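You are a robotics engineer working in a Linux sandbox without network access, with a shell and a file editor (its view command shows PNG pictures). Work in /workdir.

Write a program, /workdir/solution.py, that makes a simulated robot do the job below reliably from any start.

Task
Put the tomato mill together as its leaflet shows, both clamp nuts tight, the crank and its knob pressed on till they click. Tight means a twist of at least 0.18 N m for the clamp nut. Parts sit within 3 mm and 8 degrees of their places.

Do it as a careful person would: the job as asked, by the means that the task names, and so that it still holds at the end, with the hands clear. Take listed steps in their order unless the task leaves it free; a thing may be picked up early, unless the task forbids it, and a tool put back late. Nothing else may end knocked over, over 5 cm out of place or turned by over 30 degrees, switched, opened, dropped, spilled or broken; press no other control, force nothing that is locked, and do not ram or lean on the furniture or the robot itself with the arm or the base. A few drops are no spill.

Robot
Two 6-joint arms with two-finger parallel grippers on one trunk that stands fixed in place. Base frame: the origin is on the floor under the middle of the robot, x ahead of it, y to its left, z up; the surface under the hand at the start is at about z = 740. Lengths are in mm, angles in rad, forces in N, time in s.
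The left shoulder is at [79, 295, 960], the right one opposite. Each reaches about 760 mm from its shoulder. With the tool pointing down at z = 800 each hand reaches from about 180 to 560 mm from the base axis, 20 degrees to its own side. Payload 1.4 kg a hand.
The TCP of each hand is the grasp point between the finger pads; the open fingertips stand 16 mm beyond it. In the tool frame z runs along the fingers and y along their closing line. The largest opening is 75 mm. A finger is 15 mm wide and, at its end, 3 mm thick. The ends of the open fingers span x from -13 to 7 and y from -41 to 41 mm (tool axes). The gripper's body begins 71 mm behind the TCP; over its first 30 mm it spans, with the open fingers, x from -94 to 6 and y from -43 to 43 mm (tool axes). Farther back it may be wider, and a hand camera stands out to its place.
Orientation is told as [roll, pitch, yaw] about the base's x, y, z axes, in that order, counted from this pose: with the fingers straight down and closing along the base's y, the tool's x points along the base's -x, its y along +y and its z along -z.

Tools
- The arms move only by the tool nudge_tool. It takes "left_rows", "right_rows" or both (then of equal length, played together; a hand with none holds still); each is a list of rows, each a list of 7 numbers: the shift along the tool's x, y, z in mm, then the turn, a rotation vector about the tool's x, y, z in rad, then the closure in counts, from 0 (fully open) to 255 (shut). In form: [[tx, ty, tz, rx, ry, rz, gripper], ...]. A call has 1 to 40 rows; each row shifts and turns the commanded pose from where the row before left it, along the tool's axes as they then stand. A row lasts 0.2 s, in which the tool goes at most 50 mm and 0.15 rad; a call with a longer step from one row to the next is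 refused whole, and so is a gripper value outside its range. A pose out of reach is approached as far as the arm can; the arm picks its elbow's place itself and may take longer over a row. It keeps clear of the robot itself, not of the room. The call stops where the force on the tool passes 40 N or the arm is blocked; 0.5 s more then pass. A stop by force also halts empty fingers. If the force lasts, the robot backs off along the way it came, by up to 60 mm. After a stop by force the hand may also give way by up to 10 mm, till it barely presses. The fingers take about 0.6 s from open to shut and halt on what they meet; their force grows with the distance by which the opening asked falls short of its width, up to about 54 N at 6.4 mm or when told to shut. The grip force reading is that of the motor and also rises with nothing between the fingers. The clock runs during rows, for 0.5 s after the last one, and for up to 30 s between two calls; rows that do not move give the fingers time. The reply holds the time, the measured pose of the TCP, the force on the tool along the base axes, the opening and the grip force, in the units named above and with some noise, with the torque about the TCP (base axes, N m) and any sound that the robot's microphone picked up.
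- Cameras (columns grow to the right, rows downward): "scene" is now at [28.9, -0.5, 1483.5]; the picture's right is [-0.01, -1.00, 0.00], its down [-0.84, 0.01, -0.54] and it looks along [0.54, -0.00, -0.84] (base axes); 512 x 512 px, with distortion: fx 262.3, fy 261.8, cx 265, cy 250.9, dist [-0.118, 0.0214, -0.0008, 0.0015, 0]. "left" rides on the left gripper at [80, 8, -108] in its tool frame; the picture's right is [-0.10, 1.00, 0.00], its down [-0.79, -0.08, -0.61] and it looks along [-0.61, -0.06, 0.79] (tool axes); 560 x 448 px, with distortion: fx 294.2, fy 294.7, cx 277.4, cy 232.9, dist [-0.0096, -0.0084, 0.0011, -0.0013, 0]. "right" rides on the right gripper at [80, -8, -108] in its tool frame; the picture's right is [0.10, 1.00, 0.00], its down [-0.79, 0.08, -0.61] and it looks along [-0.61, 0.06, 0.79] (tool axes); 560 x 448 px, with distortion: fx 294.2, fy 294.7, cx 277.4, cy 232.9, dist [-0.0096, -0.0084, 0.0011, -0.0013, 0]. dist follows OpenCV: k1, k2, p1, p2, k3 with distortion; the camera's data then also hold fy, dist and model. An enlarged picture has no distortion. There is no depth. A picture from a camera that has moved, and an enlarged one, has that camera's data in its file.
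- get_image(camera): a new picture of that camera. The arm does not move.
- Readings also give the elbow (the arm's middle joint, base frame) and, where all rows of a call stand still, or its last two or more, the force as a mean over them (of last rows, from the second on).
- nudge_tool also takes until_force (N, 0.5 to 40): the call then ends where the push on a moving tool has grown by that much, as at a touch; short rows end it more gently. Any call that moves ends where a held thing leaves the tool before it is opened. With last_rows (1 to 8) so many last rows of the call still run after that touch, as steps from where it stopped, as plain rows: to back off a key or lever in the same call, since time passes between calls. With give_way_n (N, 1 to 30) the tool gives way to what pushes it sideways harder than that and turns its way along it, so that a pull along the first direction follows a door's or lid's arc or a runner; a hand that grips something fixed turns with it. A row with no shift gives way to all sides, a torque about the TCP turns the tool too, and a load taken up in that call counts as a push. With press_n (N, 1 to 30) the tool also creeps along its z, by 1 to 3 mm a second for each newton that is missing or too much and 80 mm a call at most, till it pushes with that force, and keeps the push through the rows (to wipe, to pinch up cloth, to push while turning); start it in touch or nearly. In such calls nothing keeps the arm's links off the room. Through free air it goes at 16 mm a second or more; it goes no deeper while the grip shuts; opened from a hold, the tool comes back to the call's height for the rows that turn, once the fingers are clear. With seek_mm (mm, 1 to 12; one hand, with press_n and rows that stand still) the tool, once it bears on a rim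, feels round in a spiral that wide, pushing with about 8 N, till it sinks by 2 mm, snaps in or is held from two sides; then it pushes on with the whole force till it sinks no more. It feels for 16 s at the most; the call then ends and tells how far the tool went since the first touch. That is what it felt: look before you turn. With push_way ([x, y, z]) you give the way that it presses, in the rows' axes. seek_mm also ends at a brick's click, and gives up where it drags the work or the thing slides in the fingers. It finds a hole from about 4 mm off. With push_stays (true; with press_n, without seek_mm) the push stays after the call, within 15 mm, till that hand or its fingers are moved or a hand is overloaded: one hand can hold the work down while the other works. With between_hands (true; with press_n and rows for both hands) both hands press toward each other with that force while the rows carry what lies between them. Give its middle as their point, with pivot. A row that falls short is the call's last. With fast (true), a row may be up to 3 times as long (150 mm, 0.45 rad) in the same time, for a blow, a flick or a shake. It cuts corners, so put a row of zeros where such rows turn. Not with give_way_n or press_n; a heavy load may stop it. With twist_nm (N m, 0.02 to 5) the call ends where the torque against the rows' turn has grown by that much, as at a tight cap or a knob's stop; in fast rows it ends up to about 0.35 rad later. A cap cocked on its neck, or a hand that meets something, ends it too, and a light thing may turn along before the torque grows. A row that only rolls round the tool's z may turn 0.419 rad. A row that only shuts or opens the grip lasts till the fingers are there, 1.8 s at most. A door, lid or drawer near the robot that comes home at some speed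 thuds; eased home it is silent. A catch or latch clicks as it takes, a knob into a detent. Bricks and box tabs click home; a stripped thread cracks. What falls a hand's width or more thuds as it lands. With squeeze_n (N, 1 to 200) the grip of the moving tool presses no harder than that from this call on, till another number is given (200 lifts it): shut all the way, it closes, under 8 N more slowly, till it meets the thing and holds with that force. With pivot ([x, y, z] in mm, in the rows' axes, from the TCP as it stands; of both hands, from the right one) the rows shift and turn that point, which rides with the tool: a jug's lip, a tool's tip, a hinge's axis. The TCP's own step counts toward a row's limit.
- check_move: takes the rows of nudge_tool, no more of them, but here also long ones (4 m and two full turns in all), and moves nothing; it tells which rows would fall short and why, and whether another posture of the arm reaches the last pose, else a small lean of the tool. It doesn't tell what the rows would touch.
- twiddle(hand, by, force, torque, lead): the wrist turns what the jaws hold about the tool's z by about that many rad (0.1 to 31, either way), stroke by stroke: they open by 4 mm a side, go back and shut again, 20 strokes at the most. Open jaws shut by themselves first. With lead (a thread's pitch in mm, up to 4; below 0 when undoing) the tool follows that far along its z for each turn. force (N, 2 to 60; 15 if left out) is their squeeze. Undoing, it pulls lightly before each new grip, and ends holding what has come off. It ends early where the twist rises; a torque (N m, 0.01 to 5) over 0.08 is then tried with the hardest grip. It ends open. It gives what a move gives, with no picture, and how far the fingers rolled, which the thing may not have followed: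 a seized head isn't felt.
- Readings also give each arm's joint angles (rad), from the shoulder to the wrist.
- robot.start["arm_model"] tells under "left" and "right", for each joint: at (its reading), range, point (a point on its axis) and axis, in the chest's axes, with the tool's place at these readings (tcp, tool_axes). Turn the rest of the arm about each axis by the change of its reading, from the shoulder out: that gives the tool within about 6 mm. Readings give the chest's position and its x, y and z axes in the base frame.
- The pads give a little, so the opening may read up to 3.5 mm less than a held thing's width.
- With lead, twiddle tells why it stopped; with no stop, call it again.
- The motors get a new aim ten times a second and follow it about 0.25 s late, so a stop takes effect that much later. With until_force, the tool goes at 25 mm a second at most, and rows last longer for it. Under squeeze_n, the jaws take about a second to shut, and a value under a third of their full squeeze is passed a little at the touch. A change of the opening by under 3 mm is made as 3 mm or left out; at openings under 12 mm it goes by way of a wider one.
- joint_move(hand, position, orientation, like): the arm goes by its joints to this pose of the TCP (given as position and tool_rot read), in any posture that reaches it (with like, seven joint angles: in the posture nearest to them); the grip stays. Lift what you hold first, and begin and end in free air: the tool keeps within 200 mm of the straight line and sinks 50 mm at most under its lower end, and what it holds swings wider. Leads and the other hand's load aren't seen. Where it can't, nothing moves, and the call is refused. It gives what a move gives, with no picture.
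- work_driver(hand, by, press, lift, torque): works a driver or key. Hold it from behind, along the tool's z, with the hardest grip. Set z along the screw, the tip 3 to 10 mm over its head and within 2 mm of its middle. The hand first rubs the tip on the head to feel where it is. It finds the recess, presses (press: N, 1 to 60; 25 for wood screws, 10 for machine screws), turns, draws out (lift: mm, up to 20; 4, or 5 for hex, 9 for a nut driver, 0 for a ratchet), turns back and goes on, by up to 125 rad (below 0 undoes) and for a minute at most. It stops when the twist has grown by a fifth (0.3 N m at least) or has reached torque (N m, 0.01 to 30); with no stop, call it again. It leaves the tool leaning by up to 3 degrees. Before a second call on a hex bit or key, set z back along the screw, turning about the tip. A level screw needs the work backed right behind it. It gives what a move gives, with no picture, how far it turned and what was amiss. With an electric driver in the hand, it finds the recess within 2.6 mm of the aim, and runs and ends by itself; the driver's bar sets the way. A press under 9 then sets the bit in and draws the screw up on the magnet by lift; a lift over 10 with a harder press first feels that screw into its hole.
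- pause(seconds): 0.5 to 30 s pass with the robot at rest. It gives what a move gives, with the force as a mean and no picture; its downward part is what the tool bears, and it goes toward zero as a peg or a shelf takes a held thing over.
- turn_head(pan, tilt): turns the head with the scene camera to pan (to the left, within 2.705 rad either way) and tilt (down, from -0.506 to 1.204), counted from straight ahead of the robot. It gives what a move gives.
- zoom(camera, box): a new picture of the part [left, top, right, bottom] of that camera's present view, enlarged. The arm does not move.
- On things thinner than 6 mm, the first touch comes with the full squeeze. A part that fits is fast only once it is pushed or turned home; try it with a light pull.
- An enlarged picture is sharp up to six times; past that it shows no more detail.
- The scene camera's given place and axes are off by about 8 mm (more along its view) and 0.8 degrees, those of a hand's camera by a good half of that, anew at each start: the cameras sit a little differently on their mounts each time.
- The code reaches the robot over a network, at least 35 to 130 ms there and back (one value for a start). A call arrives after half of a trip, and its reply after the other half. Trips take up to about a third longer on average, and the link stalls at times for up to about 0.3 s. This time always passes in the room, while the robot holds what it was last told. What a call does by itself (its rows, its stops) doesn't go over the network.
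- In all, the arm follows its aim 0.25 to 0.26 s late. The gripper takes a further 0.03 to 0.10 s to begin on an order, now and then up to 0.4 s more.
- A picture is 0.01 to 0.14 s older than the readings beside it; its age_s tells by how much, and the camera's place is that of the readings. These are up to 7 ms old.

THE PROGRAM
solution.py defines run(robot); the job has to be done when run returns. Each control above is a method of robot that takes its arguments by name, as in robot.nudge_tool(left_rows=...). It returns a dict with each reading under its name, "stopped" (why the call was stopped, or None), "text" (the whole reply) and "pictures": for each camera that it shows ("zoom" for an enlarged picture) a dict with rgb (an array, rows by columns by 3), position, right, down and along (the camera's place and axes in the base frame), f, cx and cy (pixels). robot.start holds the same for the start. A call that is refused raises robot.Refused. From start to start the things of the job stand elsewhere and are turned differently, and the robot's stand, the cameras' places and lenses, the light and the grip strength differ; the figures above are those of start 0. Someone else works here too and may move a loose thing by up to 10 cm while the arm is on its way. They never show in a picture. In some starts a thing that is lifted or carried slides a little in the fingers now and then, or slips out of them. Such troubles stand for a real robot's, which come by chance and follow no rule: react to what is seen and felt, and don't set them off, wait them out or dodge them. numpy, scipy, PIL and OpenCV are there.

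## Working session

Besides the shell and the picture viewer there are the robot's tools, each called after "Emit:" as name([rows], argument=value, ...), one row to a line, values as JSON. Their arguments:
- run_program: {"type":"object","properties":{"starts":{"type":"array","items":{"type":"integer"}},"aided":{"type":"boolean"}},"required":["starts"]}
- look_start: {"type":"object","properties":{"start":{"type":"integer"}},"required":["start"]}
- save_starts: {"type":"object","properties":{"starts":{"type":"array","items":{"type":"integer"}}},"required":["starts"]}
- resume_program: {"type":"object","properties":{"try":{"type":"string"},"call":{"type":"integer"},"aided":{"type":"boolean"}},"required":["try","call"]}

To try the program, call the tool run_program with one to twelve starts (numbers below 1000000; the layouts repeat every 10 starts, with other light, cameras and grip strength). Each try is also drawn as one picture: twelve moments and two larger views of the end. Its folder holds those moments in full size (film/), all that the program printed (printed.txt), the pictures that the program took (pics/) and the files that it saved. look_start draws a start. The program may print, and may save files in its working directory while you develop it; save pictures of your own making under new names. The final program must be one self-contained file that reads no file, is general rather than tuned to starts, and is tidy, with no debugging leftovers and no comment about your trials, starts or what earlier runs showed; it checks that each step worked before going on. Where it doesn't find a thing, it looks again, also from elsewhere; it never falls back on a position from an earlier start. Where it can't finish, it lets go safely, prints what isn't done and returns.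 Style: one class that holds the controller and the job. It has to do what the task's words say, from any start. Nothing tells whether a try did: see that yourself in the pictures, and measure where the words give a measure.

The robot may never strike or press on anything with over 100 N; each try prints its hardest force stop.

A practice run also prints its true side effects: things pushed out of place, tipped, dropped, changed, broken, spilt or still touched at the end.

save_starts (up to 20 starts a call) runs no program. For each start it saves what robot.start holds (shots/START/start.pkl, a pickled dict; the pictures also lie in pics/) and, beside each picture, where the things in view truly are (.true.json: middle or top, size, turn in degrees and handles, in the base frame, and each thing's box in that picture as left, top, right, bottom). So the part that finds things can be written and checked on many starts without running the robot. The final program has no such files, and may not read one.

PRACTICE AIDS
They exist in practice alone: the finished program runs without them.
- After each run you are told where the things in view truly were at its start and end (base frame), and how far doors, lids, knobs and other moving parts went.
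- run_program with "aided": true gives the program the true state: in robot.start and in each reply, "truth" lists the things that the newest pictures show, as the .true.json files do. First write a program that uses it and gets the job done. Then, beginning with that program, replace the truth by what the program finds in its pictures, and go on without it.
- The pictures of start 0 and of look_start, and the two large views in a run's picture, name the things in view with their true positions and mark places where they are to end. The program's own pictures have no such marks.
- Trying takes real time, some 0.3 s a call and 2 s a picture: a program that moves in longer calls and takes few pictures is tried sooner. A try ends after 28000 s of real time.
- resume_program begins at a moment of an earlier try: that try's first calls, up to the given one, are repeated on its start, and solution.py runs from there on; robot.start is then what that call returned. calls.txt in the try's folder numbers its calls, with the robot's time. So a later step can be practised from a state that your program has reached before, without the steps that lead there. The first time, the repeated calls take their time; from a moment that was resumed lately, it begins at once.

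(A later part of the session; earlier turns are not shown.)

```bash
cd /workdir && cat src/c_parts.py src/f_planning.py
```

```text
# ---------------------------------------------------------------- the mill's parts and the fingers

STUD = 97.0     # from the bowl's axis to each stud
PITCH = 1.0     # of the studs' thread
CRANK_ARM = 56.0
BAR_REST = 12.0     # the height of the wooden rest on which the bar lies
ANY_TILT = [*range(0, 46, 5), *range(-5, -31, -5)]      # degrees by which the tool can lean near the table


def knurled(radius, z):
    return ring(lambda a: radius - 0.85 * np.clip(1 - (wrapped(a, 45 * DEG) / (10.7 * DEG)) ** 2, 0, 1), z, count=64)


def blade(start):
    def at(radius, share):
        angle = (start + 140 * share) * DEG
        return radius * np.cos(angle), radius * np.sin(angle), 2 + 20.3 * share ** 1.9

    return [path([at(12, 0), at(45, 0)]), path([at(12, 1), at(45, 1)]),
            path([at(46, share) for share in np.linspace(0, 1, 30)], 2.5)]


def tab(side):
    plan = path([(side * x, side * y, 0) for x, y in ((88, -13), (110, -13), (110, 13), (88, 13))])
    return shape([ring(2, 130, side * STUD)], [(side * STUD, 2.8, 113, 128)],
                 [(plan, rounded(108, 0.7, -1) + rounded(112, 0.7))],
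                 [tube(2.8, 112, 129, side * STUD), slab(side * STUD - 12.6, side * STUD + 12.6, 12.6, 108.5, 111.5)])


def fingers(width, tool):
    """The fingers and their slide as a cover: something that hides edges."""
    solids = [slab(-10, 94, 50, 62, 66)]
    for z in range(-16, 64, 8):
        back, thick = 8 + 0.85 * (z + 24), np.interp(z + 8, (-16, 12, 40, 64), (3.5, 8.5, 20.5, 33))
        solids.append((z, z + 8, lambda u, v, back=back, thick=thick:
                       (u > -8) & (u < back) & (np.abs(np.abs(v) - (width + thick) / 2 - 0.5) < thick / 2)))
    return shape(solids=solids), tool @ pose_of(axes=FINGERS_DOWN)


def finger_edges(width):
    edges = []
    for side in (-1, 1):
        for corners, spacing in (([(6.5, 2.07, 15), (6.5, 6.9, -12), (6.5, 18.6, -40)], 2.0),
                                 ([(6.5, 0.6, 14.45), (6.5, 1.6, 14.45)], 0.17),
                                 ([(5, 0, 16), (-6.2, 0, 16), (-36, 0, -24)], 2.0)):
            edges.append(path([(x, side * (width / 2 + out), z) for x, out, z in corners], spacing))
    return shape(edges)


def kind(round_part, rest=shape(), stand_in=shape(), **facts):
    """round_part looks the same however the thing is turned; in a search, stand_in takes the place of the rest.

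    period: the turn in degrees after which it looks the same again; keyed: whether that turn matters in the mill.
    bulk: upright cylinders (x, y, radius, top) that enclose it.  plain: the least match that counts as seeing it.
    width, grip: its width in the fingers, and the height of their tips above its foot.
    gape: how much wider they come down over it.  offsets: where along its x it may be gripped.
    yaws: how the tool may be turned to it, in degrees.  tilts: how the tool may lean while fitting it.
    seat: the height of its foot in the finished mill.  clicks: whether it is a push fit.
    entry: how far above its seat it first meets what takes it.  loose: how far above its seat it may stop sliding.
    peg: the part that enters its hole.  guides: parts that stay in sight beside it while it is lowered.
    """
    usual = dict(period=0, keyed=False, gape=22, yaws=range(0, 360, 10), offsets=(0,), loose=0, clicks=False, weight=0,
                 peg=None, guides=[], righted=None)
    part = SimpleNamespace(core=joined(round_part, stand_in), form=joined(round_part, rest), **{**usual, **facts})
    part.bulk = np.array(part.bulk, float)
    part.height = part.bulk[:, 3].max()
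    return part


def toppled(form, lean, swing, grip_at, width, turn=(0, 0, 0), **facts):
    """A part that has fallen over toward x by `lean` degrees, in a frame on the table under the point to grip it at.

    turn is how it was turned before it fell, as a rotation vector in degrees.  righted is the pose of that frame
    once a hand has swung the part back by `swing` degrees, from where it goes on by its own weight.
    """
    def resting(degrees):
        pose = pose_of(axes=rotation([0, degrees * DEG, 0]) @ rotation(np.multiply(turn, DEG))) @ inverse(pose_of(grip_at))
        return shifted(pose, -UP * apply(pose, points)[:, 2].min())

    points = np.vstack(form.edges)[:, :3]
    usual = dict(period=360, keyed=True, yaws=(0, 180), plain=0.6, width=width, gape=13, grip=2.5,
                 tilts=ANY_TILT, righted=resting(lean - swing) @ inverse(resting(lean)),
                 bulk=[(x, y, 3, z) for x, y, z in apply(resting(lean), points[::7])])
    part = kind(form, **{**usual, **facts})
    part.form.lie = part.core.lie = resting(lean)
    return part


KINDS = {
    "bowl": kind(
        shape([ring(87.05, 109.8), ring(85.25, 111), ring(43.85, 43), ring(50.8, 43)],
              solids=[tube(r + 2.4, z, z + 1, bore=r) for z in range(48, 109, 2) for r in [51.6 + (z - 47) * 0.54]]),
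        joined(tab(-1), tab(1)),
        period=180, plain=0.28, width=27, grip=104,
        bulk=[(x, y, 10, top) for r, top in ((79, 111), (66, 85)) for x, y in ring(r, 0, count=30)[:, :2]]
        + [(x, 0, radius, top) for x in (-STUD, STUD) for radius, top in ((18, 112), (4, 130))]
        + [(0, y, 13, 112) for y in range(100, 181, 16)]),
    "disc": kind(
        shape([ring(49.9, 3), ring(4.5, 23)], [(0, 6, 4, 20)], solids=[tube(6, 3, 20.5), tube(50, 0, 2.8)]),
        plain=0.48, width=12, grip=9, tilts=range(0, 21, 5), seat=43, entry=6,
        bulk=[(0, 0, 50, 3), (0, 0, 6, 23)]),
    "paddle": kind(
        shape([ring(10.95, 25)], [(0, 5, 30, 82), (0, 11, 14, 24), (0, 4.7, 84, 94)],
              solids=[tube(5, 25, 83), tube(4.3, 83, 94.5), tube(11, 0, 24.8)]),
        shape(blade(0) + blade(180) + [hexagon(3.57, 97)]), shape([ring(3.3, 97)]),
        period=180, keyed=True, plain=0.44, width=10, grip=62, tilts=range(0, 46, 5), seat=46, entry=20,
        peg="disc", bulk=[(0, 0, 46, 22), (0, 0, 6, 97)]),
    "bar": kind(
        shape([ring(8.1, 4.7)]),
        shape([rectangle(-110, 110, 14, z, 4.0) for z in (0, 4.7)] + [ring(3.6, 4.7, x) for x in (-STUD, STUD)],
              solids=[(0, 4.7, lambda u, v: (np.abs(u) < 110) & (np.abs(v) < 13.9) & (np.hypot(u, v) > 8.2)
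                       & (np.hypot(np.abs(u) - STUD, v) > 3.7))]),
        period=180, keyed=True, yaws=(0, 180), offsets=(0, -15, 15, -30, 30), plain=0.5, width=28, gape=13, grip=-5, tilts=range(0, 46, 5), seat=112.5, entry=30.5,
        weight=1.5, bulk=[(x, 0, 17, 5) for x in range(-96, 97, 16)]),
    "bush": kind(
        shape([ring(12, 17), ring(5.47, 17), ring(12, 8), ring(7.75, 0)], [(0, 12, 8, 17)],
              solids=[tube(12, 8, 17, bore=5.5), tube(7.75, 0, 8, bore=5.5)]),
        plain=0.65, width=24, grip=10, tilts=range(0, 21, 5), seat=109.5, entry=33.5, loose=2.5,
        peg="paddle", guides=["bar"], bulk=[(0, 0, 12, 17)]),
    "nut": kind(
        shape([ring(3.25, 15)], solids=[tube(13.2, 5.1, 14), tube(12.2, 14, 14.8)]),
        shape([knurled(13, 15), knurled(13.97, 14), knurled(13.97, 5)]), shape([ring(13.6, 14), ring(13.6, 5)]),
        period=45, plain=0.6, width=27.5, grip=3.5, tilts=[0], seat=117.5, entry=12.5, loose=6,
        peg="bowl", guides=["bar"], bulk=[(0, 0, 14, 15)]),
    "crank": kind(
        shape([], [(0, 11, 7, 13)], [(ring(10.95, 0), [(0, 0)] + rounded(16, 2))], [tube(10.7, 0.5, 15)]),
        shape([hexagon(5.15, 16), ring(3, 27, CRANK_ARM)], [(CRANK_ARM, 4, 7, 24)],
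              [(path([(12, -8, 0), (66, -8, 0), (66, 8, 0), (12, 8, 0)]), rounded(0, 1.5, -1) + rounded(6, 1.5))],
              [slab(0, 65.6, 7.6, 1, 5), tube(4, 5, 24.5, CRANK_ARM)]), shape([ring(4.7, 16)]),
        period=360, keyed=True, plain=0.47, width=21, grip=8, tilts=range(0, 16, 5), seat=129, entry=14, loose=4,
        clicks=True, peg="paddle", guides=["bush", "bar"],
        bulk=[(0, 0, 11, 16), (CRANK_ARM, 0, 4, 27)] + [(x, 0, 10, 6) for x in range(16, 61, 11)]),
    "knob": kind(
        shape([ring(10.95, 0)], [(0, 10.95, 1, 20)], [(ring(13.9, 0), [(-3, 22), (0, 28.2)] + rounded(40, 5.9))],
              [tube(10.9, 0, 22), tube(13.4, 28, 35)]),
        plain=0.56, width=28, grip=21, tilts=range(0, 16, 5), seat=135, entry=21, loose=6, clicks=True,
        peg="crank", guides=["crank"], bulk=[(0, 0, 14, 40)]),
}

REST_EDGE = path([(side * x, side * y, BAR_REST) for side in (1, -1)
                  for x, y in ((44, -5), (44, -20), (56, -20), (56, 20), (44, 20), (44, 5))], 3, True)
REST = kind(shape([REST_EDGE]), period=180, plain=0.45,
            bulk=[(x, y, 1, BAR_REST) for x in range(-50, 51, 5) for y in range(-15, 16, 5) if y == 0 or abs(x) == 50])

BUSH_ALL_ROUND = joined(KINDS["bush"].form, shape([ring(5.47, 0), ring(7.75, 8)], [(0, 7.75, 0, 8)]))
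NUT_ALL_ROUND = joined(KINDS["nut"].core, shape([ring(3.25, 0), ring(7, 0)], [(0, 7, 0, 5), (0, 13.6, 5, 14)],
                                                solids=[tube(7, 0, 5)]))
KNOB_ALL_ROUND = shape([ring(4.5, 0), ring(10.95, 0), ring(13.9, 28.2), ring(11, 39.2)],
                       [(0, 10.95, 1, 20), (0, 13.9, 28, 35)], solids=KINDS["knob"].form.solids + [tube(11, 22, 39)])
CRANK_ALL_ROUND = shape([ring(10.95, 0.5, count=24), ring(10.6, 15, count=24), ring(3, 27, CRANK_ARM, 6),
                         hexagon(5.15, 0, 2.5), hexagon(5.15, 16, 2.5),
                         *(path([(9, -y, z), (66, -y, z), (66, y, z), (9, y, z)], 3.5)
                           for y, z in ((7.2, 0.1), (8, 1.5), (8, 4.5), (7.2, 5.9)))],
                        [(0, 11, 1, 14), (CRANK_ARM, 4, 7, 24)], solids=KINDS["crank"].form.solids)
LIES = {
    "bush": [toppled(BUSH_ALL_ROUND, 62, 50, (0, 0, 12.5), 24), toppled(BUSH_ALL_ROUND, 90, 70, (0, 0, 12.5), 24),
             toppled(BUSH_ALL_ROUND, 180, 70, (0, 0, 12.5), 24, period=0)],
    "nut": [toppled(NUT_ALL_ROUND, 90, 70, (0, 0, 11), 27.5), toppled(NUT_ALL_ROUND, 180, 70, (0, 0, 11), 27.5, period=0)],
    "crank": [toppled(CRANK_ALL_ROUND, 90, 50, (CRANK_ARM, 0, 19), 8, (0, 0, spin), plain=0.42) for spin in (87, -87)]
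    + [toppled(CRANK_ALL_ROUND, 180, 45, (0, 0, 8), 22, (-7.4, 7.4, 90), plain=0.42, yaws=(90, 270), grip=6)],
    "knob": [toppled(KNOB_ALL_ROUND, 84, 70, (0, 0, 31), 28), toppled(KNOB_ALL_ROUND, 180, 50, (0, 0, 31), 28, period=0)],
}


# ---------------------------------------------------------------- reach and room

LEAST_ELBOW = 0.78      # a straighter arm doesn't follow its readings


def hand_spheres(width):
    """Spheres (x, y, z, radius) in the tool's frame that enclose fingers, gripper, camera and wrist."""
    spheres = [(87, 0, -117, 28), (55, 0, -118, 14), (25, 0, -118, 14), (-44, 0, -125, 38), (-44, 0, -160, 38)]
    spheres += [(-80, side * (width / 2 + 10), -60, 11) for side in (-1, 1)]
    spheres += [(x, y, -82, 19) for x in (-10, -33, -56, -79) for y in (-30, 0, 30)]
    spheres += [(x, y, z, 50) for x, y, z in ring(70, -185, -44, 8)[:, :3]]
    for z, back, radius in ((13, -6, 3), (5, -12, 4), (-5, -20, 5), (-20, -30, 7), (-38, -42, 10), (-56, -56, 14)):
        spheres += [(x, side * (width / 2 + radius * 0.8), z, radius)
                    for x in np.linspace(7 - radius, back, 4) for side in (-1, 1)]
    return np.array(spheres, float)


def part_spheres(part, hold):
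    """Spheres round the underside of a part that has this pose in the tool's frame."""
    points = np.vstack([ring(radius - 3, 3, count=12)[:, :3] + (x, y, 0) for x, y, radius, _ in part.bulk])
    return np.c_[apply(hold, points), np.full(len(points), 3.0)]


def bulk_at(part, pose):
    """The part's enclosing cylinders in the world."""
    return np.c_[apply(pose, part.bulk[:, :3] * (1, 1, 0))[:, :2], part.bulk[:, 2], part.bulk[:, 3] + pose[2, 3]]


def clearance(tools, spheres, obstacles):
    """For each of a stack of tool poses, the least gap between the spheres and the obstacles."""
    gaps = []
    for tool in tools:
        centres = apply(tool, spheres[:, :3])
        aside = np.linalg.norm(centres[:, None, :2] - obstacles[:, :2], axis=2) - obstacles[:, 2]
        above = centres[:, 2:] - obstacles[:, 3]
        gap = np.where((aside > 0) & (above > 0), np.hypot(aside, above), np.maximum(aside, above)).min(1)
        gap = np.minimum(gap, np.maximum(centres[:, 0] - 160, centres[:, 2] - 900))     # the robot's own plate
        gap[0] = min(gap[0], centres[0, 2] - TABLE - 15)                                # the camera over the table
        gap[:7] = np.minimum(gap[:7], centres[:7, 2] - TABLE)                           # and the fingers' heels
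        gaps.append((gap - spheres[:, 3]).min())
    return np.array(gaps)


def level_gap(bulk, obstacles):
    """The least gap between two sets of cylinders as seen from above."""
    return (np.linalg.norm(bulk[:, None, :2] - obstacles[:, :2], axis=2) - bulk[:, 2:3] - obstacles[:, 2]).min()


def joint_room(arm, tools):
    """For a stack of true tool poses, how far (rad) the nearest joint is from its limit."""
    shoulder = pose_of(arm.chain.points[0])
    plain = shoulder @ inverse(displaced(shoulder, arm.errors[12:])) @ tools @ pose_of(-arm.errors[6:9])
    angles = rough_joints(arm.chain, plain)
    low, high = arm.chain.limits.T + np.abs(arm.errors[:6]) * [[1], [-1]] + [[0.06], [-0.06]]
    low[2] = LEAST_ELBOW
    return np.minimum(angles - low, high - angles).min(-1)


def grasp_at(part, place, yaw, tilt):
    """The tool's pose for gripping a part whose foot is at this place."""
    axes, ahead = tool_axes(yaw, tilt), 5 * np.clip(tilt / (25 * DEG), -1, 1)
    tip = place + UP * (part.grip + (6.5 - abs(ahead)) * abs(np.sin(tilt)))
    return pose_of(tip - axes @ (ahead, 0, 16), axes)


def tab_grasp(side, tilt):
    """The tool's pose in the bowl's frame for gripping one of its two tabs from outside."""
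    return grasp_at(KINDS["bowl"], np.array([side * 106.0, 0, 0]), (side + 1) * np.pi / 2, tilt)


def raised(tools, height):
    return tools + np.outer([0, 0, height, 0], [0, 0, 0, 1])


def grasp_costs(arm, tools, rise, spheres, obstacles):
    """How awkward each of these grasps is, coming down on it from `rise` above; infinite if it can't be."""
    room = np.minimum(joint_room(arm, tools), joint_room(arm, raised(tools, rise)))
    costs, able = np.full(len(tools), np.inf), np.flatnonzero(room > 0)
    gaps = clearance(tools[able], spheres, obstacles)
    roll = rough_joints(arm.chain, tools[able])[:, 5]
    costs[able] = np.where(gaps > 5, 4 * roll ** 2 + 30 * np.maximum(0.2 - room[able], 0) + np.maximum(20 - gaps, 0), np.inf)
    return costs


def drawn_in(arm, tool):
    """The pose itself, or the nearest one toward the shoulder that the arm can take."""
    inward = unit((arm.chain.points[0] - tool[:3, 3]) * (1, 1, 0))
    for k in range(25):
        pose = displaced(tool, np.r_[3 * k * inward, k * DEG * np.cross(UP, inward)])
        if joint_room(arm, pose) > 0:
            break
    return pose


def joint_route(chain, stations, pace=34.0):
    """Postures, one a row, that lead through these ones with the joints turning evenly."""
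    route = []
    for start, end in zip(stations, stations[1:]):
        poses = [forward(chain, posture)[0] for posture in np.linspace(start, end, 7)]
        steps = np.array([step_between(a, b) for a, b in zip(poses, poses[1:])])
        longest = max(np.linalg.norm(steps[:, :3], axis=1).max(), 280 * np.linalg.norm(steps[:, 3:], axis=1).max())
        route += list(np.linspace(start, end, int(6 * longest / pace) + 2)[1:])
    return route
```

```bash
cd /workdir && cat src/m_robot.py src/n_seeing.py
```

```text
# ---------------------------------------------------------------- the robot and its job

WORK_PLACE = upright((400, 0, TABLE), -90 * DEG)    # here each hand reaches one stud from straight above
SAG = 0.7               # over the mill, the hands hang this much lower than their models have it
FREE_LAG = np.r_[[2.0] * 3, [0.5 * DEG] * 3]        # how far friction alone keeps the tool from its aim
STIFFNESS = np.array([80e3, 80e3, 80e3, 10e3, 10e3, 10e3])      # of the joints, in N mm to the rad
STROKE = 109 * DEG      # how far the wrist turns to either side
CARRY = 45.0            # parts are carried at least this high, over the food on the table
ATTEMPTS = 8            # for each step
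NUT_TWIST = 0.28        # N m, well over the 0.18 that count as tight


class MillAssembler:
    """The controller of both arms, and the job.  A step that has failed raises RuntimeError."""

    def __init__(self, robot):
        self.robot = robot
        self.reading = robot.start
        self.head = SimpleNamespace(errors=np.zeros(6), first_view=None, lens=None, bare=None, fresh=[])
        self.sightings = []
        # A thing's pose and origin (where it was picked up) are in the world, its hold is in the tool's frame,
        # and its seat and in_bowl (where it has been put) are in the bowl's frame.
        self.things = {name: SimpleNamespace(name=name, kind=name.split()[0], part=KINDS[name.split()[0]], pose=None,
                                             origin=None, hold=None, seat=None, in_bowl=None,
                                             doubtful=False, catches=0, turned=0.0, clicked=False, done=False)
                       for name in ("bowl", "disc", "paddle", "bar", "bush", "nut 1", "nut 2", "crank", "knob")}
        self.bowl, *self.parts = self.things.values()
        self.work_place = WORK_PLACE
        self.rest = None
        chest = pose_of(self.reading["chest position"], nearest_rotation(np.array(self.reading["chest axes"]).T))
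        self.arms = []
        for name, side in zip(HANDS, (1, -1)):
            arm = SimpleNamespace(name=name, side=side, errors=np.zeros(len(ARM_SPREAD)), closure=0, held=None,
                                  parked=False, chain=make_chain(self.reading["arm_model"][name], chest))
            arm.aim = self.read_pose(arm)
            arm.mount = arm.given_mount = inverse(arm.aim) @ camera_pose(self.reading["pictures"][name])
            self.arms.append(arm)

    # ------------------------------------------------------------ readings

    def read(self, arm, what):
        return np.array(self.reading[f"{arm.name}_{what}"], float)

    def read_pose(self, arm):
        roll, pitch, yaw = self.read(arm, "tool_rot")
        axes = rotation([0, 0, yaw]) @ rotation([0, pitch, 0]) @ rotation([roll, 0, 0]) @ FINGERS_DOWN
        return pose_of(self.read(arm, "position"), axes)

    def angles(self, arm, read_pose=None):
        """The joint angles, taken from the pose as read, which is steadier than their own readings."""
        rough = self.read(arm, "joint angles")[JOINTS]
        fine = solve_joints(arm.chain, self.read_pose(arm) if read_pose is None else read_pose, rough)
        return rough if fine is None else fine

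    def tool(self, arm, read_pose=None):
        """Where the tool truly is."""
        return true_forward(arm.chain, arm.errors, self.angles(arm, read_pose))[0]

    def width(self, arm):
        return float(self.read(arm, "gripper_width"))

    def grips(self, arm, thing):
        return abs(self.width(arm) - thing.part.width + 1) < 4

    # ------------------------------------------------------------ moving

    def posture(self, arm, tool):
        angles = solve_joints(arm.chain, tool, errors=arm.errors)
        if angles is None or (angles < arm.chain.limits[:, 0]).any() or (angles > arm.chain.limits[:, 1]).any():
            raise RuntimeError(f"the {arm.name} hand can't reach {tool[:3, 3].round()}")
        return angles

    def pushing(self, arm, tool, force):
        """The posture to aim at so that the tool, held up at this pose, pushes with this force."""
        posture = self.posture(arm, tool)
        return posture + np.asarray(force) @ forward(arm.chain, posture)[1][:3] / STIFFNESS

    def send(self, arm, postures, **options):
        """Aims the joints at these postures, one a row.  Gives False if a twist that was asked for ends it."""
        arm.parked, aims = False, [arm.aim]
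        for posture in postures:
            step = step_between(aims[-1], forward(arm.chain, posture)[0])
            count = int(max(np.linalg.norm(step[:3]) / 48, np.linalg.norm(step[3:]) / (0.43 if options.get("fast") else 0.145))) + 1
            aims += [displaced(aims[-1], step * (k + 1) / count) for k in range(count)]
        steps = [inverse(start) @ end for start, end in zip(aims, aims[1:])]
        rows = [np.r_[step[:3, 3], rotation_vector(step[:3, :3])].round(6).tolist() + [arm.closure] for step in steps]
        for first in range(0, len(rows), 40):
            self.reading = self.robot.nudge_tool(**{f"{arm.name}_rows": rows[first:first + 40]}, **options)
            stop = self.reading["stopped"]
            arm.aim = self.read_pose(arm) if stop else aims[min(first + 40, len(rows))]
            if stop and "twist_nm" in options and "torque" in stop:
                return False
            if stop:
                raise RuntimeError(f"the {arm.name} hand was {stop}")
        return True

    def set_fingers(self, arm, width, **options):
        arm.closure = int(round(255 * np.clip(1 - width / 75, 0, 1)))
        self.reading = self.robot.nudge_tool(**{f"{arm.name}_rows": [[0] * 6 + [arm.closure]]}, **options)

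    def nudge(self, arm, steps, **options):
        """Displaces the aim by each of these steps in turn, all counted from where it is now."""
        aim = self.tool(arm, arm.aim)
        return self.send(arm, [self.posture(arm, displaced(aim, np.asarray(step, float))) for step in steps], **options)

    def glide(self, arm, goal, pace=12.0, gain=1.0):
        """Moves the aim in a straight line by as much as the tool is off the goal."""
        step = gain * step_between(self.tool(arm), goal)
        count = int(max(np.linalg.norm(step[:3]), 150 * np.linalg.norm(step[3:])) / pace) + 1
        self.nudge(arm, [step * (k + 1) / count for k in range(count)])

    def lift(self, arm, height):
        self.glide(arm, displaced(drawn_in(arm, raised(self.tool(arm), height)), -self.lag(arm)), 8)

    def twist(self, arm, angle, **options):
        """Turns the tool about the upright through its grasp point."""
        turns = np.linspace(0, angle, int(abs(angle) / (0.28 if options.get("fast") else 0.14)) + 2)[1:]
        return self.nudge(arm, [(0, 0, 0, 0, 0, turn) for turn in turns], **options)

    def lag(self, arm):
        """The step from the tool to its aim."""
        return step_between(self.tool(arm), self.tool(arm, arm.aim))

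    def ease_off(self, arm):
        """Takes the aim back to the tool, so that the arm pushes on nothing."""
        self.send(arm, joint_route(arm.chain, [self.angles(arm, arm.aim), self.angles(arm)], 12))

    def trim_aim(self, arm):
        """Corrects the reckoning of the aim: in free air, it is never far from the tool."""
        read = self.read_pose(arm)
        arm.aim = displaced(read, np.clip(step_between(read, arm.aim), -FREE_LAG, FREE_LAG))

    def settle(self, arm, goal, within=1.0, tries=4):
        """Works off what the joints' friction has left of the way to the goal."""
        for _ in range(tries):
            miss = step_between(self.tool(arm), goal)
            if np.linalg.norm(miss[:3]) < within:
                break
            self.glide(arm, goal, gain=min(0.9, 4 / np.linalg.norm(miss[:3])))

    def obstacles(self, *without):
        """Cylinders round all that stands on the table, but for these things."""
        return np.vstack([[(0, 0, 1, 0)] if self.rest is None else bulk_at(REST, self.rest)] + [
            bulk_at(thing.part, thing.pose) for thing in self.things.values()
            if thing.pose is not None and thing.hold is None and all(thing is not other for other in without)])

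    def travel(self, arm, goal):
        """Takes the hand to the goal through free air, over whatever stands in the way."""
        start, first = self.tool(arm, arm.aim), self.angles(arm, arm.aim)
        spheres, obstacles = hand_spheres(self.width(arm)), self.obstacles()
        if arm.held:
            spheres = np.vstack([spheres, part_spheres(arm.held.part, arm.held.hold)])
        wanted = min(22.0, *(clearance([start, goal], spheres, obstacles) - 2))
        for height in (0, 850, 890, 930, 970, 1010):
            over = [drawn_in(arm, raised(end, height - end[2, 3])) for end in (start, goal) if end[2, 3] < height]
            route = joint_route(arm.chain, [first] + [self.posture(arm, pose) for pose in [*over, goal]])
            tools = [true_forward(arm.chain, arm.errors, posture)[0] for posture in route]
            if clearance(tools, spheres, obstacles).min() >= wanted:
                break
        before = [first, *route][-2]
        route[-1:] = [before + share * (route[-1] - before) for share in (0.65, 0.92, 1.0)]
        self.send(arm, route)
        self.trim_aim(arm)

    def park(self, arm):
        """Takes the hand aside, out of the other's way and out of the head's view."""
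        if not arm.parked:
            self.travel(arm, pose_of((250, 450 * arm.side, 1000), tool_axes(30 * DEG * arm.side)))
            arm.parked = True

    def other(self, arm):
        return self.arms[arm is self.arms[0]]

    # ------------------------------------------------------------ seeing

    def picture(self, camera, box=None):
        if box is None:
            return self.robot.get_image(camera=camera)["pictures"][camera]
        return self.robot.zoom(camera=camera, box=box)["pictures"]["zoom"]

    def look(self, arm, box=None):
        """A view from a hand's camera; it also tells the tool's pose and the fingers that are in the way."""
        picture = self.picture(arm.name, box)
        angles = self.angles(arm, camera_pose(picture) @ inverse(arm.given_mount))
        tool = true_forward(arm.chain, arm.errors, angles)[0]
        view = make_view(picture, tool @ arm.mount)
        view.angles, view.tool, view.fingers = angles, tool, [fingers(self.width(arm), tool)]
        if arm.held:
            arm.held.pose = tool @ arm.held.hold
        return view

    def close_up(self, arm, points):
        """An enlarged view of these points from a hand's camera."""
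        return self.look(arm, box_around(lens_at(arm.lens, self.tool(arm) @ arm.mount), points, arm.lens.clear.shape))

    def covers(self, view, thing):
        """All that may hide some of the thing in this view."""
        return view.fingers + [(other.part.form, other.pose) for other in self.things.values()
                               if other is not thing and other.pose is not None]

    def head_view(self, points):
        """An enlarged view of these points from the head."""
        lens = lens_at(self.head.lens, displaced(self.head.lens.pose, self.head.errors))
        view = make_view(self.picture("scene", box_around(lens, points, self.head.lens.clear.shape)), lens.pose)
        view.fingers = [fingers(self.width(arm), self.tool(arm)) for arm in self.arms]
        return view

    def overview(self):
        """The whole table as the head sees it, put together from enlargements."""
        for arm in self.arms:
            self.park(arm)
        view = mosaic([self.head_view([(x + dx, y + dy, TABLE) for dx in (-150, 150) for dy in (-165, 165)])
                       for x in (350, 620) for y in (290, 0, -290)])
        view.fingers = []
        return view

    def identify(self, view, area, things, however=False):
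        """Gives poses to those of these things that the view shows within the area, upright or however they lie."""
        found = []
        for name in sorted({thing.kind for thing in things}):
            parts = [KINDS[name]] + LIES.get(name, []) * however
            heights = TABLE + BAR_REST * np.array([1, 0.5, 0][:3 if however else 1]) if name == "bar" else [TABLE]
            found += [(score, name, part, pose) for part in parts for height in heights
                      for score, pose in find(view, name, part, area, height)]
        for _, name, part, pose in sorted(found, key=lambda entry: -entry[0]):
            taken = any(np.linalg.norm(thing.pose[:2, 3] - pose[:2, 3]) < 21
                        for thing in self.things.values() if thing.pose is not None and thing.in_bowl is None)
            waiting = [thing for thing in things if thing.kind == name and thing.pose is None]
            if waiting and not taken:
                waiting[0].pose, waiting[0].part = pose, part

    def survey(self):
        """Finds the bowl and all loose parts anew.  One that isn't seen has no pose afterwards."""
        view, head = self.overview(), self.head
        if head.first_view is None:
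            head.first_view = view
        head.first_view.pose = view.pose
        head.bare = cv2.distanceTransform(table_grain(view)[1].astype(np.uint8), cv2.DIST_L2, 3)
        loose = [thing for thing in self.things.values() if thing.in_bowl is None]
        for thing in loose:
            thing.pose, thing.part = None, KINDS[thing.kind]
        self.identify(view, SEARCH_AREA, loose)
        if self.bowl.pose is None:
            raise RuntimeError("the bowl isn't to be seen")
        self.place_bowl(along_handle(view, self.bowl.pose))
        self.track_mill(view, 3)
        self.track_rest(view)
        head.fresh = fresh_spots(head.first_view, view, np.vstack([self.obstacles(), (*self.bowl.pose[:2, 3], 92, TABLE + 111)]))

    def track_rest(self, view):
        """The wooden rest lies under the bar at first.  Once it shows, its own outline tells where it is."""
        bar = self.things["bar"]
        if bar.pose is not None and bar.origin is None:
            self.rest = raised(bar.pose, TABLE - bar.pose[2, 3])
        if self.rest is not None:
            pose, score = best_match(view, REST.form, self.rest, 45, turns_within(REST, 30))
            if score > REST.plain:
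                self.rest = pose

    def look_down_on(self, arm, place):
        """Takes the hand to where its camera sees this place from above.  Tells if it reaches there."""
        axes = tool_axes(-60 * DEG * arm.side, 10 * DEG)
        tool = drawn_in(arm, pose_of((*(place[:2] + 0.4 * (TABLE + 150 - place[2]) * axes[:2, 0]), TABLE + 210), axes))
        if joint_room(arm, tool) <= 0:
            return False
        self.park(self.other(arm))
        self.set_fingers(arm, 75)
        self.travel(arm, tool)
        return True

    def search_table(self, thing, places, radius):
        """Looks for a part round these places with the hands' cameras, until it is found."""
        for x, y, _ in places:
            arm = self.arms[int(y < self.bowl.pose[1, 3])]
            if thing.pose is None and self.look_down_on(arm, np.array([x, y, TABLE])):
                self.learn(arm, self.look(arm))
                view = self.close_up(arm, ring(radius + 20, TABLE)[:, :3] + (x, y, 0))
                self.identify(view, (x - radius, x + radius, y - radius, y + radius), [thing], True)
                self.track_rest(view)

    def search_seat(self, thing):
        """Looks whether a part that was on its way into the mill is in its seat, or has caught above it."""
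        seat, part = self.bowl.pose @ thing.seat, thing.part
        arm = self.arms[int(seat[1, 3] < 0)]
        if not self.look_down_on(arm, seat[:3, 3]):
            return
        view = self.look(arm)
        self.track_mill(view)
        pose, score = max((best_match(view, part.form, raised(self.bowl.pose @ thing.seat, height), 3,
                                      turns_within(part, 12), self.covers(view, thing))
                           for height in np.arange(0, part.entry + 1, 2)), key=lambda match: match[1])
        if score > 0.8 * part.plain:
            self.note_in_bowl(thing, pose)

    def search(self, thing):
        """Finds out where and how a part lies that has been dropped, or that the head doesn't see."""
        radius = 90 if thing.kind in ("bar", "crank") else 45
        supposed = [] if thing.pose is None else [thing.pose[:3, 3]]
        thing.pose, thing.doubtful = None, True
        self.search_table(thing, supposed, radius)
        if thing.pose is None and thing.seat is not None:
            self.search_seat(thing)
        self.search_table(thing, self.head.fresh, radius)
        self.search_table(thing, [self.bowl.pose[:3, 3] + (130, aside, 0) for aside in (60, -60)], 90)
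        if thing.pose is None:
            raise RuntimeError(f"the {thing.kind} isn't to be found")

    def place_bowl(self, pose):
        """Notes where the bowl stands, and with it all that is fitted to it."""
        self.bowl.pose = upright((*pose[:2, 3], TABLE + SAG), yaw_of(pose))
        for thing in self.things.values():
            if thing.in_bowl is not None:
                thing.pose = self.bowl.pose @ thing.in_bowl

    def learn(self, arm, view, reaches=(8,)):
        """Refines the arm's model from where a view of its camera shows the table's grain."""
        head, play, sighting = self.head, np.zeros(6), None
        for reach in reaches:
            head.first_view.pose = displaced(head.lens.pose, head.errors)
            view.pose = displaced(view.tool, play) @ arm.mount
            pairs = grain_matches(table_grain(view, view.fingers), table_grain(head.first_view), reach)
            if len(pairs):
                sighting = SimpleNamespace(
                    hand=HANDS.index(arm.name), angles=view.angles, play=play, lens=lens_at(view, None),
                    pixels=project(view, pairs[:, 0]), head_pixels=project(head.first_view, pairs[:, 1]))
                adjust(head, self.arms, self.sightings + [sighting])
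                play = sighting.play
            view.tool = true_forward(arm.chain, arm.errors, view.angles)[0]
            view.pose, view.fingers = view.tool @ arm.mount, [fingers(self.width(arm), view.tool)]
        if sighting:
            self.sightings.append(sighting)
        return sighting is not None

    def calibrate(self, arm):
        """Learns where the hand and its camera truly are, by looking at the table from several poses."""
        self.park(self.other(arm))
        views = []
        for x, y, z, yaw, tilt in ((330, 230, 940, -20, 0), (330, 130, 940, -100, 5), (380, 70, 935, -40, 0),
                                   (360, 60, 940, 30, 5), (380, 130, 945, -45, 30), (480, 180, 945, -35, 15)):
            self.travel(arm, pose_of((x, y * arm.side, z), tool_axes(yaw * arm.side * DEG, tilt * DEG)))
            views.append(self.look(arm))
        arm.lens = views[0]
        arm.mount = true_mount(views, arm.given_mount, self.width(arm))
        learnt = 0
        for view in views:
            view.tool = true_forward(arm.chain, arm.errors, view.angles)[0]
            view.fingers = [fingers(self.width(arm), view.tool)]
            learnt += self.learn(arm, view, (50, 6))
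        if learnt < 4:
            raise RuntimeError(f"the {arm.name} hand's camera doesn't make out the table")

    def spot(self, view, thing, reach, turn=0.0):
        """Where a thing stands, within reach (mm) and turn (degrees) of where it is expected, and how well it shows."""
        part, covers = thing.part, self.covers(view, thing)
        pose, _ = best_match(view, part.form, thing.pose, reach, turns_within(part, turn), covers)
        return refine(view, part.form, pose, [2, 2, 0, 0, 0, 2 * DEG * bool(part.period)], covers)

    def line_up(self, view, things, point, reach, turn=0.0, within=np.inf):
        """Fits several things as one, or only what they have within a distance of a point.

        The fit's `change` takes their expected poses to the seen ones.
        """
        rows = np.vstack([np.hstack(outline(thing.part.form, thing.pose, view.pose[:3, 3], self.covers(view, thing)))
                          for thing in things]) - np.r_[point, 0, 0, 0]
        form = shape([rows[np.linalg.norm(rows[:, :3], axis=1) < within]])
        pose, _ = best_match(view, form, pose_of(point), reach, np.arange(-turn, turn + 0.5) * DEG)
        fit = refine(view, form, pose, [2, 2, 0, 0, 0, 2 * DEG * bool(turn)])
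        fit.change = fit.pose @ pose_of(-point)
        return fit

    def mill(self):
        return [self.bowl] + [thing for thing in self.things.values() if thing.in_bowl is not None]

    def track_mill(self, view, reach=10.0, turn=5):
        """Corrects where the bowl stands, by all that a wide view shows of the mill."""
        fit = self.line_up(view, self.mill(), self.bowl.pose[:3, 3], reach, turn)
        if fit.share < 0.22:
            raise RuntimeError("the bowl isn't where it was")
        self.place_bowl(fit.change @ self.bowl.pose)

    def check_hold(self, arm, view):
        """Measures how the held part sits in the fingers.  Tells if it shows there."""
        thing, part = arm.held, arm.held.part
        local = SimpleNamespace(**{**vars(view), "pose": arm.mount})
        covers = [fingers(self.width(arm), np.eye(4))]
        turns = turns_within(part, 24 if thing.kind == "crank" else 3)
        pose, _ = max((best_match(local, part.form, raised(thing.hold, z), 5, turns, covers)
                       for z in range(-4, 7, 2)), key=lambda match: match[1])
        fit = refine(local, part.form, pose, [2, 1, 2, 0.7 * DEG, 2 * DEG, 3 * DEG * bool(part.period)], covers)
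        if fit.share > 0.35:
            thing.hold, thing.pose = fit.pose, view.tool @ fit.pose
        return fit.share > 0.35
```

```bash
cd /workdir && cat src/o_handling.py src/q_job.py
```

```text
    # ------------------------------------------------------------ choosing grasps

    def plan_carry(self, part, start, goals, arms, tilts, rise, at_start, at_goal):
        """The easiest way to take a part from a pose to one of the goals in one grip, or None.

        It is to come down on its goal from `rise` above; at_start and at_goal are the obstacles there.
        """
        best, spheres = None, hand_spheres(part.width + part.gape)
        shallow = max(TABLE - start[2, 3] - part.grip, 0)       # the fingertips go no lower than the table
        for arm in arms:
            for tilt in tilts:
                if best and 0.4 * abs(tilt) > best.cost:
                    continue
                grasps = np.array([grasp_at(part, np.array([offset, 0, shallow]), yaw * DEG, tilt * DEG)
                                   for offset in part.offsets for yaw in part.yaws])
                picks = grasp_costs(arm, start @ grasps, part.height - part.grip + 15, spheres, at_start)
                picks += np.abs(part.offsets).repeat(len(part.yaws))
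                for goal in goals if np.isfinite(picks).any() else ():
                    puts = grasp_costs(arm, goal @ grasps, rise, spheres, at_goal)
                    i, j = [(picks + puts).argmin()] * 2 if part.keyed else (picks.argmin(), puts.argmin())
                    cost = picks[i] + puts[j] + 0.4 * abs(tilt)
                    if cost < (best.cost if best else np.inf):
                        best = SimpleNamespace(arm=arm, cost=cost, pick=start @ grasps[i],
                                               goal=goal @ grasps[j] @ inverse(grasps[i]))
        return best

    def plan_onward(self, thing, start, obstacles):
        """The carry from this pose into the mill or, for a part that has toppled, back toward its foot."""
        part = thing.part
        if part.righted is not None:
            return self.plan_carry(part, start, [start @ part.righted], self.arms, part.tilts, 25, obstacles, obstacles)
        goals, arms = self.seats(thing, start)
        return self.plan_carry(part, start, goals, arms, part.tilts, part.entry + 38, obstacles,
                               bulk_at(self.bowl.part, self.work_place))

    def room_at(self, part, pose, obstacles):
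        """How far a part at this pose is from the obstacles, and from all else that isn't bare table."""
        bulk = bulk_at(part, pose)
        bare = sample(self.head.bare, (bulk[:, :2] - MAP_CORNER)[:, ::-1]) - bulk[:, 2]
        return min(level_gap(bulk, obstacles), bare.min() + 15)

    def within_grasp(self, thing, obstacles):
        return bool(self.plan_carry(thing.part, thing.pose, [thing.pose], self.arms, ANY_TILT, 25, obstacles, obstacles))

    def plan_detour(self, thing, keep_free):
        """A carry to a free spot of the table from which the part can go onward, or None."""
        part, now = thing.part, self.obstacles(thing)
        if not self.within_grasp(thing, now):
            return None
        later = np.vstack([self.obstacles(thing, *self.mill()), bulk_at(self.bowl.part, self.work_place)])
        turns, least = ((0, -40, 40), 25) if part.righted is None else ((0, -40, 40, -80, 80), 45)
        spots = []
        for x in range(260, 521, 20):
            for y in range(-380, 381, 20):
                for turn in turns if part.period > 90 else (0,):
                    pose = upright((x, y, TABLE), yaw_of(thing.pose) + turn * DEG)
                    gap = self.room_at(part, pose, np.vstack([now, keep_free]))
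                    if gap > least:
                        arms = self.seats(thing, pose)[1]
                        stretch = min(np.linalg.norm(pose[:2, 3] - arm.chain.points[0, :2]) for arm in arms)
                        way = np.linalg.norm(pose[:2, 3] - thing.pose[:2, 3])
                        spots.append((0.2 * way + max(stretch - 370, 0) + 2 * max(65 - gap, 0), pose))
        plans = []
        for rank, pose in sorted(spots, key=lambda spot: spot[0])[:300]:
            onward = self.plan_onward(thing, pose, later)
            plan = onward and self.plan_carry(part, thing.pose, [pose], self.arms, ANY_TILT, 25, now, now)
            if plan:
                plans.append((plan.cost + onward.cost + 0.1 * rank, plan))
            if len(plans) == 6:
                break
        return min(plans, key=lambda entry: entry[0])[1] if plans else None

    # ------------------------------------------------------------ picking up and putting down

    def grip(self, thing, plan):
        """Takes hold of a part where it stands."""
        arm, part, expected = plan.arm, thing.part, thing.pose
        self.park(self.other(arm))
        self.set_fingers(arm, part.width + part.gape)
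        self.travel(arm, drawn_in(arm, raised(plan.pick, part.height - part.grip + 40)))
        view = self.look(arm)
        self.learn(arm, view)
        fit = self.spot(view, thing, 14, 6)
        if fit.share < 0.27:
            thing.doubtful = True
            raise RuntimeError(f"the {thing.kind} isn't where it was")
        thing.pose = fit.pose
        grasp = thing.pose @ inverse(expected) @ plan.pick
        self.glide(arm, raised(grasp, part.height - part.grip + 6))
        self.glide(arm, raised(grasp, 1.5), 8)
        self.settle(arm, grasp)
        self.set_fingers(arm, 0)
        if not self.grips(arm, thing):
            raise RuntimeError(f"the fingers missed the {thing.kind}")
        thing.hold = inverse(self.tool(arm)) @ thing.pose
        thing.hold[1, 3] = 0
        arm.held = thing

    def pick(self, thing, plan):
        self.grip(thing, plan)
        thing.origin = thing.pose
        self.lift(plan.arm, CARRY)

    def put_down(self, arm, goal):
        thing = arm.held
        self.travel(arm, drawn_in(arm, raised(goal @ inverse(thing.hold), CARRY)))
        self.check_hold(arm, self.close_up(arm, self.extent(thing, self.tool(arm) @ thing.hold)))
        tool = goal @ inverse(thing.hold)
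        self.glide(arm, raised(tool, 3), 8)
        self.glide(arm, raised(tool, -3), 3)
        self.let_go(arm)
        thing.pose = upright(np.r_[thing.pose[:2, 3], goal[2, 3]], yaw_of(thing.pose))

    def set_aside(self, thing, keep_free):
        """Carries a part to a free spot of the table.  What keeps the fingers from it is moved away first."""
        for _ in range(3):
            plan = self.plan_detour(thing, keep_free)
            if plan:
                self.pick(thing, plan)
                self.put_down(plan.arm, plan.goal)
                return
            self.clear_around(thing)
        raise RuntimeError(f"the {thing.kind} stays hemmed in")

    def clear_around(self, thing):
        """Moves a neighbour, or the bowl, without which the fingers would get at this part."""
        for other in self.loose_parts():
            if other is not thing and self.within_grasp(thing, self.obstacles(thing, other)):
                plan = self.plan_detour(other, np.array([(*thing.pose[:2, 3], 130, 0)]))
                if plan:
                    self.pick(other, plan)
                    self.put_down(plan.arm, plan.goal)
                    return
        obstacles = self.obstacles(*self.mill())
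        goals = sorted((shifted(self.bowl.pose, way) for way in ring(70, 0, count=16)[:, :3]),
                       key=lambda goal: -np.linalg.norm(goal[:2, 3] - thing.pose[:2, 3]))
        for goal in goals[:8] if self.within_grasp(thing, self.obstacles(thing, *self.mill())) else ():
            footprint = np.vstack([bulk_at(self.bowl.part, goal), (*goal[:2, 3], 92, 0)])
            if level_gap(footprint, obstacles) > 0 and len(self.plan_pull(goal)[2]) > 7:
                self.pull_bowl(goal)
                return
        raise RuntimeError(f"there is no way to get at the {thing.kind}")

    def let_go(self, arm):
        """Eases off, opens the fingers and draws them up clear of the part."""
        thing, tool = arm.held, self.tool(arm)
        self.ease_off(arm)
        self.set_fingers(arm, thing.part.width + 14)
        thing.pose, thing.hold, arm.held = tool @ thing.hold, None, None
        if thing.part.righted is not None:
            tool = tool @ pose_of((0, 0, -25))
            self.glide(arm, tool)
        self.glide(arm, raised(tool, thing.part.height - thing.part.grip + 15))

    def free_hand(self, arm):
        """Leaves the hand empty and clear after a step that has failed."""
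        thing = arm.held
        if thing and self.width(arm) < 4:
            thing.pose = thing.hold = thing.in_bowl = arm.held = None
            thing.doubtful = True
        if arm.held and thing.in_bowl is not None:
            self.let_go(arm)
        elif arm.held:
            self.ease_off(arm)
            self.lift(arm, 50)
            self.put_down(arm, thing.origin)
        elif not arm.parked:
            self.ease_off(arm)
            self.set_fingers(arm, min(self.width(arm) + 18, 50), squeeze_n=200)
            self.lift(arm, 45)

    @staticmethod
    def extent(thing, pose):
        """Points that frame a part with a little to spare."""
        return apply(pose, np.vstack([ring(radius + 5, z, count=8)[:, :3] + (x, y, 0)
                                      for x, y, radius, top in thing.part.bulk for z in (-4, top + 3)]))

    # ------------------------------------------------------------ bringing the bowl within reach

    def bowl_track(self, goal):
        """The poses through which the bowl slides to a goal."""
        step = step_between(self.bowl.pose, goal)
        count = int(max(np.linalg.norm(step[:3]) / 7, abs(step[5]) / 0.05)) + 2
        return np.array([displaced(self.bowl.pose, step * share) for share in np.linspace(0, 1, count)])

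    def plan_pull(self, goal):
        """The arm, its grasp of a tab and the part of the bowl's track that bring the bowl farthest."""
        track, spheres, obstacles, options = self.bowl_track(goal), hand_spheres(50), self.obstacles(*self.mill()), []
        for arm in self.arms:
            for side in (-1, 1):
                for tilt in range(10, 46, 5):
                    grasp = tab_grasp(side, tilt * DEG)
                    costs = grasp_costs(arm, track @ grasp, 45, spheres, obstacles)
                    count = np.isinf(np.r_[costs, np.inf]).argmax()
                    options.append((count, -costs[:count].max(initial=0) - 0.2 * tilt, arm, grasp))
        count, _, arm, grasp = max(options, key=lambda option: option[:2])
        return arm, grasp, track[1:count]

    def pull_bowl(self, goal):
        """Takes the bowl by a tab and slides it to the goal, or as far that way as one hand can."""
        arm, grasp, track = self.plan_pull(goal)
        if not len(track):
            raise RuntimeError("neither hand can pull the bowl")
        self.park(self.other(arm))
        self.set_fingers(arm, 50)
        self.travel(arm, raised(self.bowl.pose @ grasp, 45))
        for height in (14, 0):
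            self.track_mill(self.look(arm))
            self.glide(arm, raised(self.bowl.pose @ grasp, height))
        self.settle(arm, self.bowl.pose @ grasp, 1.2)
        self.set_fingers(arm, 0)
        if not self.grips(arm, self.bowl):
            raise RuntimeError("the fingers missed the bowl's tab")
        self.send(arm, [self.posture(arm, tool) for tool in raised(track @ grasp, 8)])
        self.send(arm, [self.posture(arm, raised(self.tool(arm), TABLE + grasp[2, 3] - self.tool(arm)[2, 3]))] * 2)
        self.place_bowl(self.tool(arm) @ inverse(grasp))
        self.set_fingers(arm, 50)
        self.lift(arm, 50)
        self.track_mill(self.look(arm), 25, 12)

    # ------------------------------------------------------------ the job

    def get_ready(self):
        self.reading = self.robot.turn_head(pan=0.0, tilt=1.05)
        picture = self.picture("scene")
        self.head.lens = make_view(picture, camera_pose(picture))
        self.survey()
        for arm in self.arms:
            self.calibrate(arm)
        self.survey()

    def seats(self, thing, start):
        """The poses in the mill that will do for a part that comes from this one, and the hands that may fit it."""
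        height, paddle, crank = KINDS[thing.kind].seat, self.things["paddle"].in_bowl, self.things["crank"].in_bowl
        seats, arms = [upright((0, 0, height))], self.arms
        if thing.kind == "nut":
            twin = self.things["nut 2" if thing.name == "nut 1" else "nut 1"]
            if twin.in_bowl is not None:
                on_left = twin.in_bowl[0, 3] > 0
            else:
                on_left = start[1, 3] > (0 if twin.pose is None else twin.pose[1, 3])
            seats, arms = [upright((-STUD if on_left else STUD, 0, height))], [arms[not on_left]]
        elif thing.kind == "knob":
            place = (0, -CRANK_ARM) if crank is None else apply(crank, (CRANK_ARM, 0, 0))[:2]
            seats = [upright((*place, height))]
        elif thing.kind == "crank":
            skewed = 0 if paddle is None else wrapped(yaw_of(paddle) + 90 * DEG, 60 * DEG)
            seats = [upright((0, 0, height), skewed - 90 * DEG)]
        elif thing.kind in ("paddle", "bar"):
            seats = [upright((0, 0, height), (turn + 90 * (thing.kind == "paddle")) * DEG) for turn in (0, 180)]
        return [self.work_place @ seat for seat in seats], arms

    def loose_parts(self):
        """The parts that have been found and aren't in the mill, the nearest first."""
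        return sorted((thing for thing in self.parts if thing.pose is not None and thing.in_bowl is None),
                      key=lambda thing: thing.pose[0, 3])

    def make_room(self):
        """Sets aside a part that lies in the bowl's way, or out of the fingers' reach beside it.  Tells if any did."""
        self.work_place, track = WORK_PLACE, self.bowl_track(WORK_PLACE)
        lane = np.vstack([[(*pose[:2, 3], 100, 0) for pose in track], (*WORK_PLACE[:2, 3], 115, 0),
                          bulk_at(self.bowl.part, WORK_PLACE) + (0, 0, 20, 0)])
        with_handle = np.vstack([lane] + [(*apply(pose, (0, 150, 0))[:2], 45, 0) for pose in track])
        for thing in self.loose_parts():
            swept, bulk = with_handle if thing.kind == "paddle" else lane, bulk_at(thing.part, thing.pose)
            if level_gap(bulk, swept) < min(5, level_gap(bulk, lane[:1])):
                if thing.doubtful:
                    self.search(thing)
                self.set_aside(thing, swept)
                return True
        return False

    def bring_bowl(self):
        """Sees to it that the bowl stands near enough to the work place."""
        looked = True
        for _ in range(20):
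            miss = step_between(self.bowl.pose, WORK_PLACE)
            if np.linalg.norm(miss[:2]) < 22 and abs(miss[5]) < 9 * DEG:
                self.work_place = self.bowl.pose
                return
            if self.make_room():
                looked = False
            elif looked:
                self.pull_bowl(WORK_PLACE)
            else:
                self.survey()
                looked = True
        raise RuntimeError("the bowl won't come to the work place")

    def bring_to_seat(self, thing):
        """Takes a part to its seat in the mill, and gives the arm, which still holds it.

        If need be, it first sets the part down elsewhere, or stands it up.
        """
        for _ in range(8):
            self.bring_bowl()
            if thing.in_bowl is None and (thing.pose is None or thing.doubtful):
                self.search(thing)
            if thing.in_bowl is not None:
                return self.take_up_again(thing)
            standing, obstacles = thing.part.righted is None, self.obstacles(thing)
            plan = self.plan_onward(thing, thing.pose, obstacles)
            if plan and standing:
                self.pick(thing, plan)
                thing.seat = inverse(self.work_place) @ plan.goal
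                self.set_in(plan.arm)
                return plan.arm
            if plan and self.room_at(thing.part, thing.pose, obstacles) > 25:
                self.pick(thing, plan)
                self.put_down(plan.arm, plan.goal)
            else:
                self.set_aside(thing, bulk_at(self.bowl.part, self.work_place) + (0, 0, 20, 0))
        raise RuntimeError(f"there is no grip in which to fit the {thing.kind}")

    def take_up_again(self, thing):
        """Grips a part that was left half fitted, and sees that it is down on its seat.  Gives the arm."""
        part, bowl = thing.part, bulk_at(self.bowl.part, self.bowl.pose)
        plan = self.plan_carry(part, thing.pose, [thing.pose], self.arms, part.tilts, part.entry + 15, bowl, bowl)
        if not plan:
            raise RuntimeError(f"the {thing.kind} is out of reach")
        self.grip(thing, plan)
        thing.seat = upright(thing.seat[:3, 3], yaw_of(thing.seat if thing.kind == "bar" else inverse(self.bowl.pose) @ thing.pose))
        if not thing.turned and not self.lower(plan.arm):
            thing.in_bowl = None
            raise RuntimeError(f"the {thing.kind} won't go down to its seat")
        return plan.arm

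    def fit(self, thing):
        """One step of the leaflet."""
        arm = self.bring_to_seat(thing)
        if thing.kind == "nut":
            self.screw_down(arm, thing)
        elif thing.part.clicks:
            self.press_home(arm, thing)
        self.let_go(arm)
        self.inspect(arm, thing)
        thing.done = True

    def recover(self):
        """Empties both hands and takes them out of the way."""
        for arm in sorted(self.arms, key=lambda arm: arm.held is None):
            self.free_hand(arm)
        for arm in self.arms:
            self.park(arm)

    def persist(self, step, *arguments):
        """Carries out a step; where it fails, clears the hands, looks afresh and tries again.  Tells if it worked."""
        for attempt in range(ATTEMPTS):
            try:
                if attempt:
                    self.recover()
                    self.survey()
                step(*arguments)
                return True
            except (RuntimeError, self.robot.Refused) as trouble:
                print(f"Trouble: {trouble}.")
        return False

    def assemble(self):
        if self.persist(self.get_ready):
            for thing in self.parts:
                if not (thing.done or self.persist(self.fit, thing)):
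                    break
        self.persist(self.recover)
        undone = [thing.name for thing in self.parts if not thing.done]
        print(f"Not fitted: {', '.join(undone)}." if undone else "The tomato mill is assembled.")


def run(robot):
    MillAssembler(robot).assemble()
```

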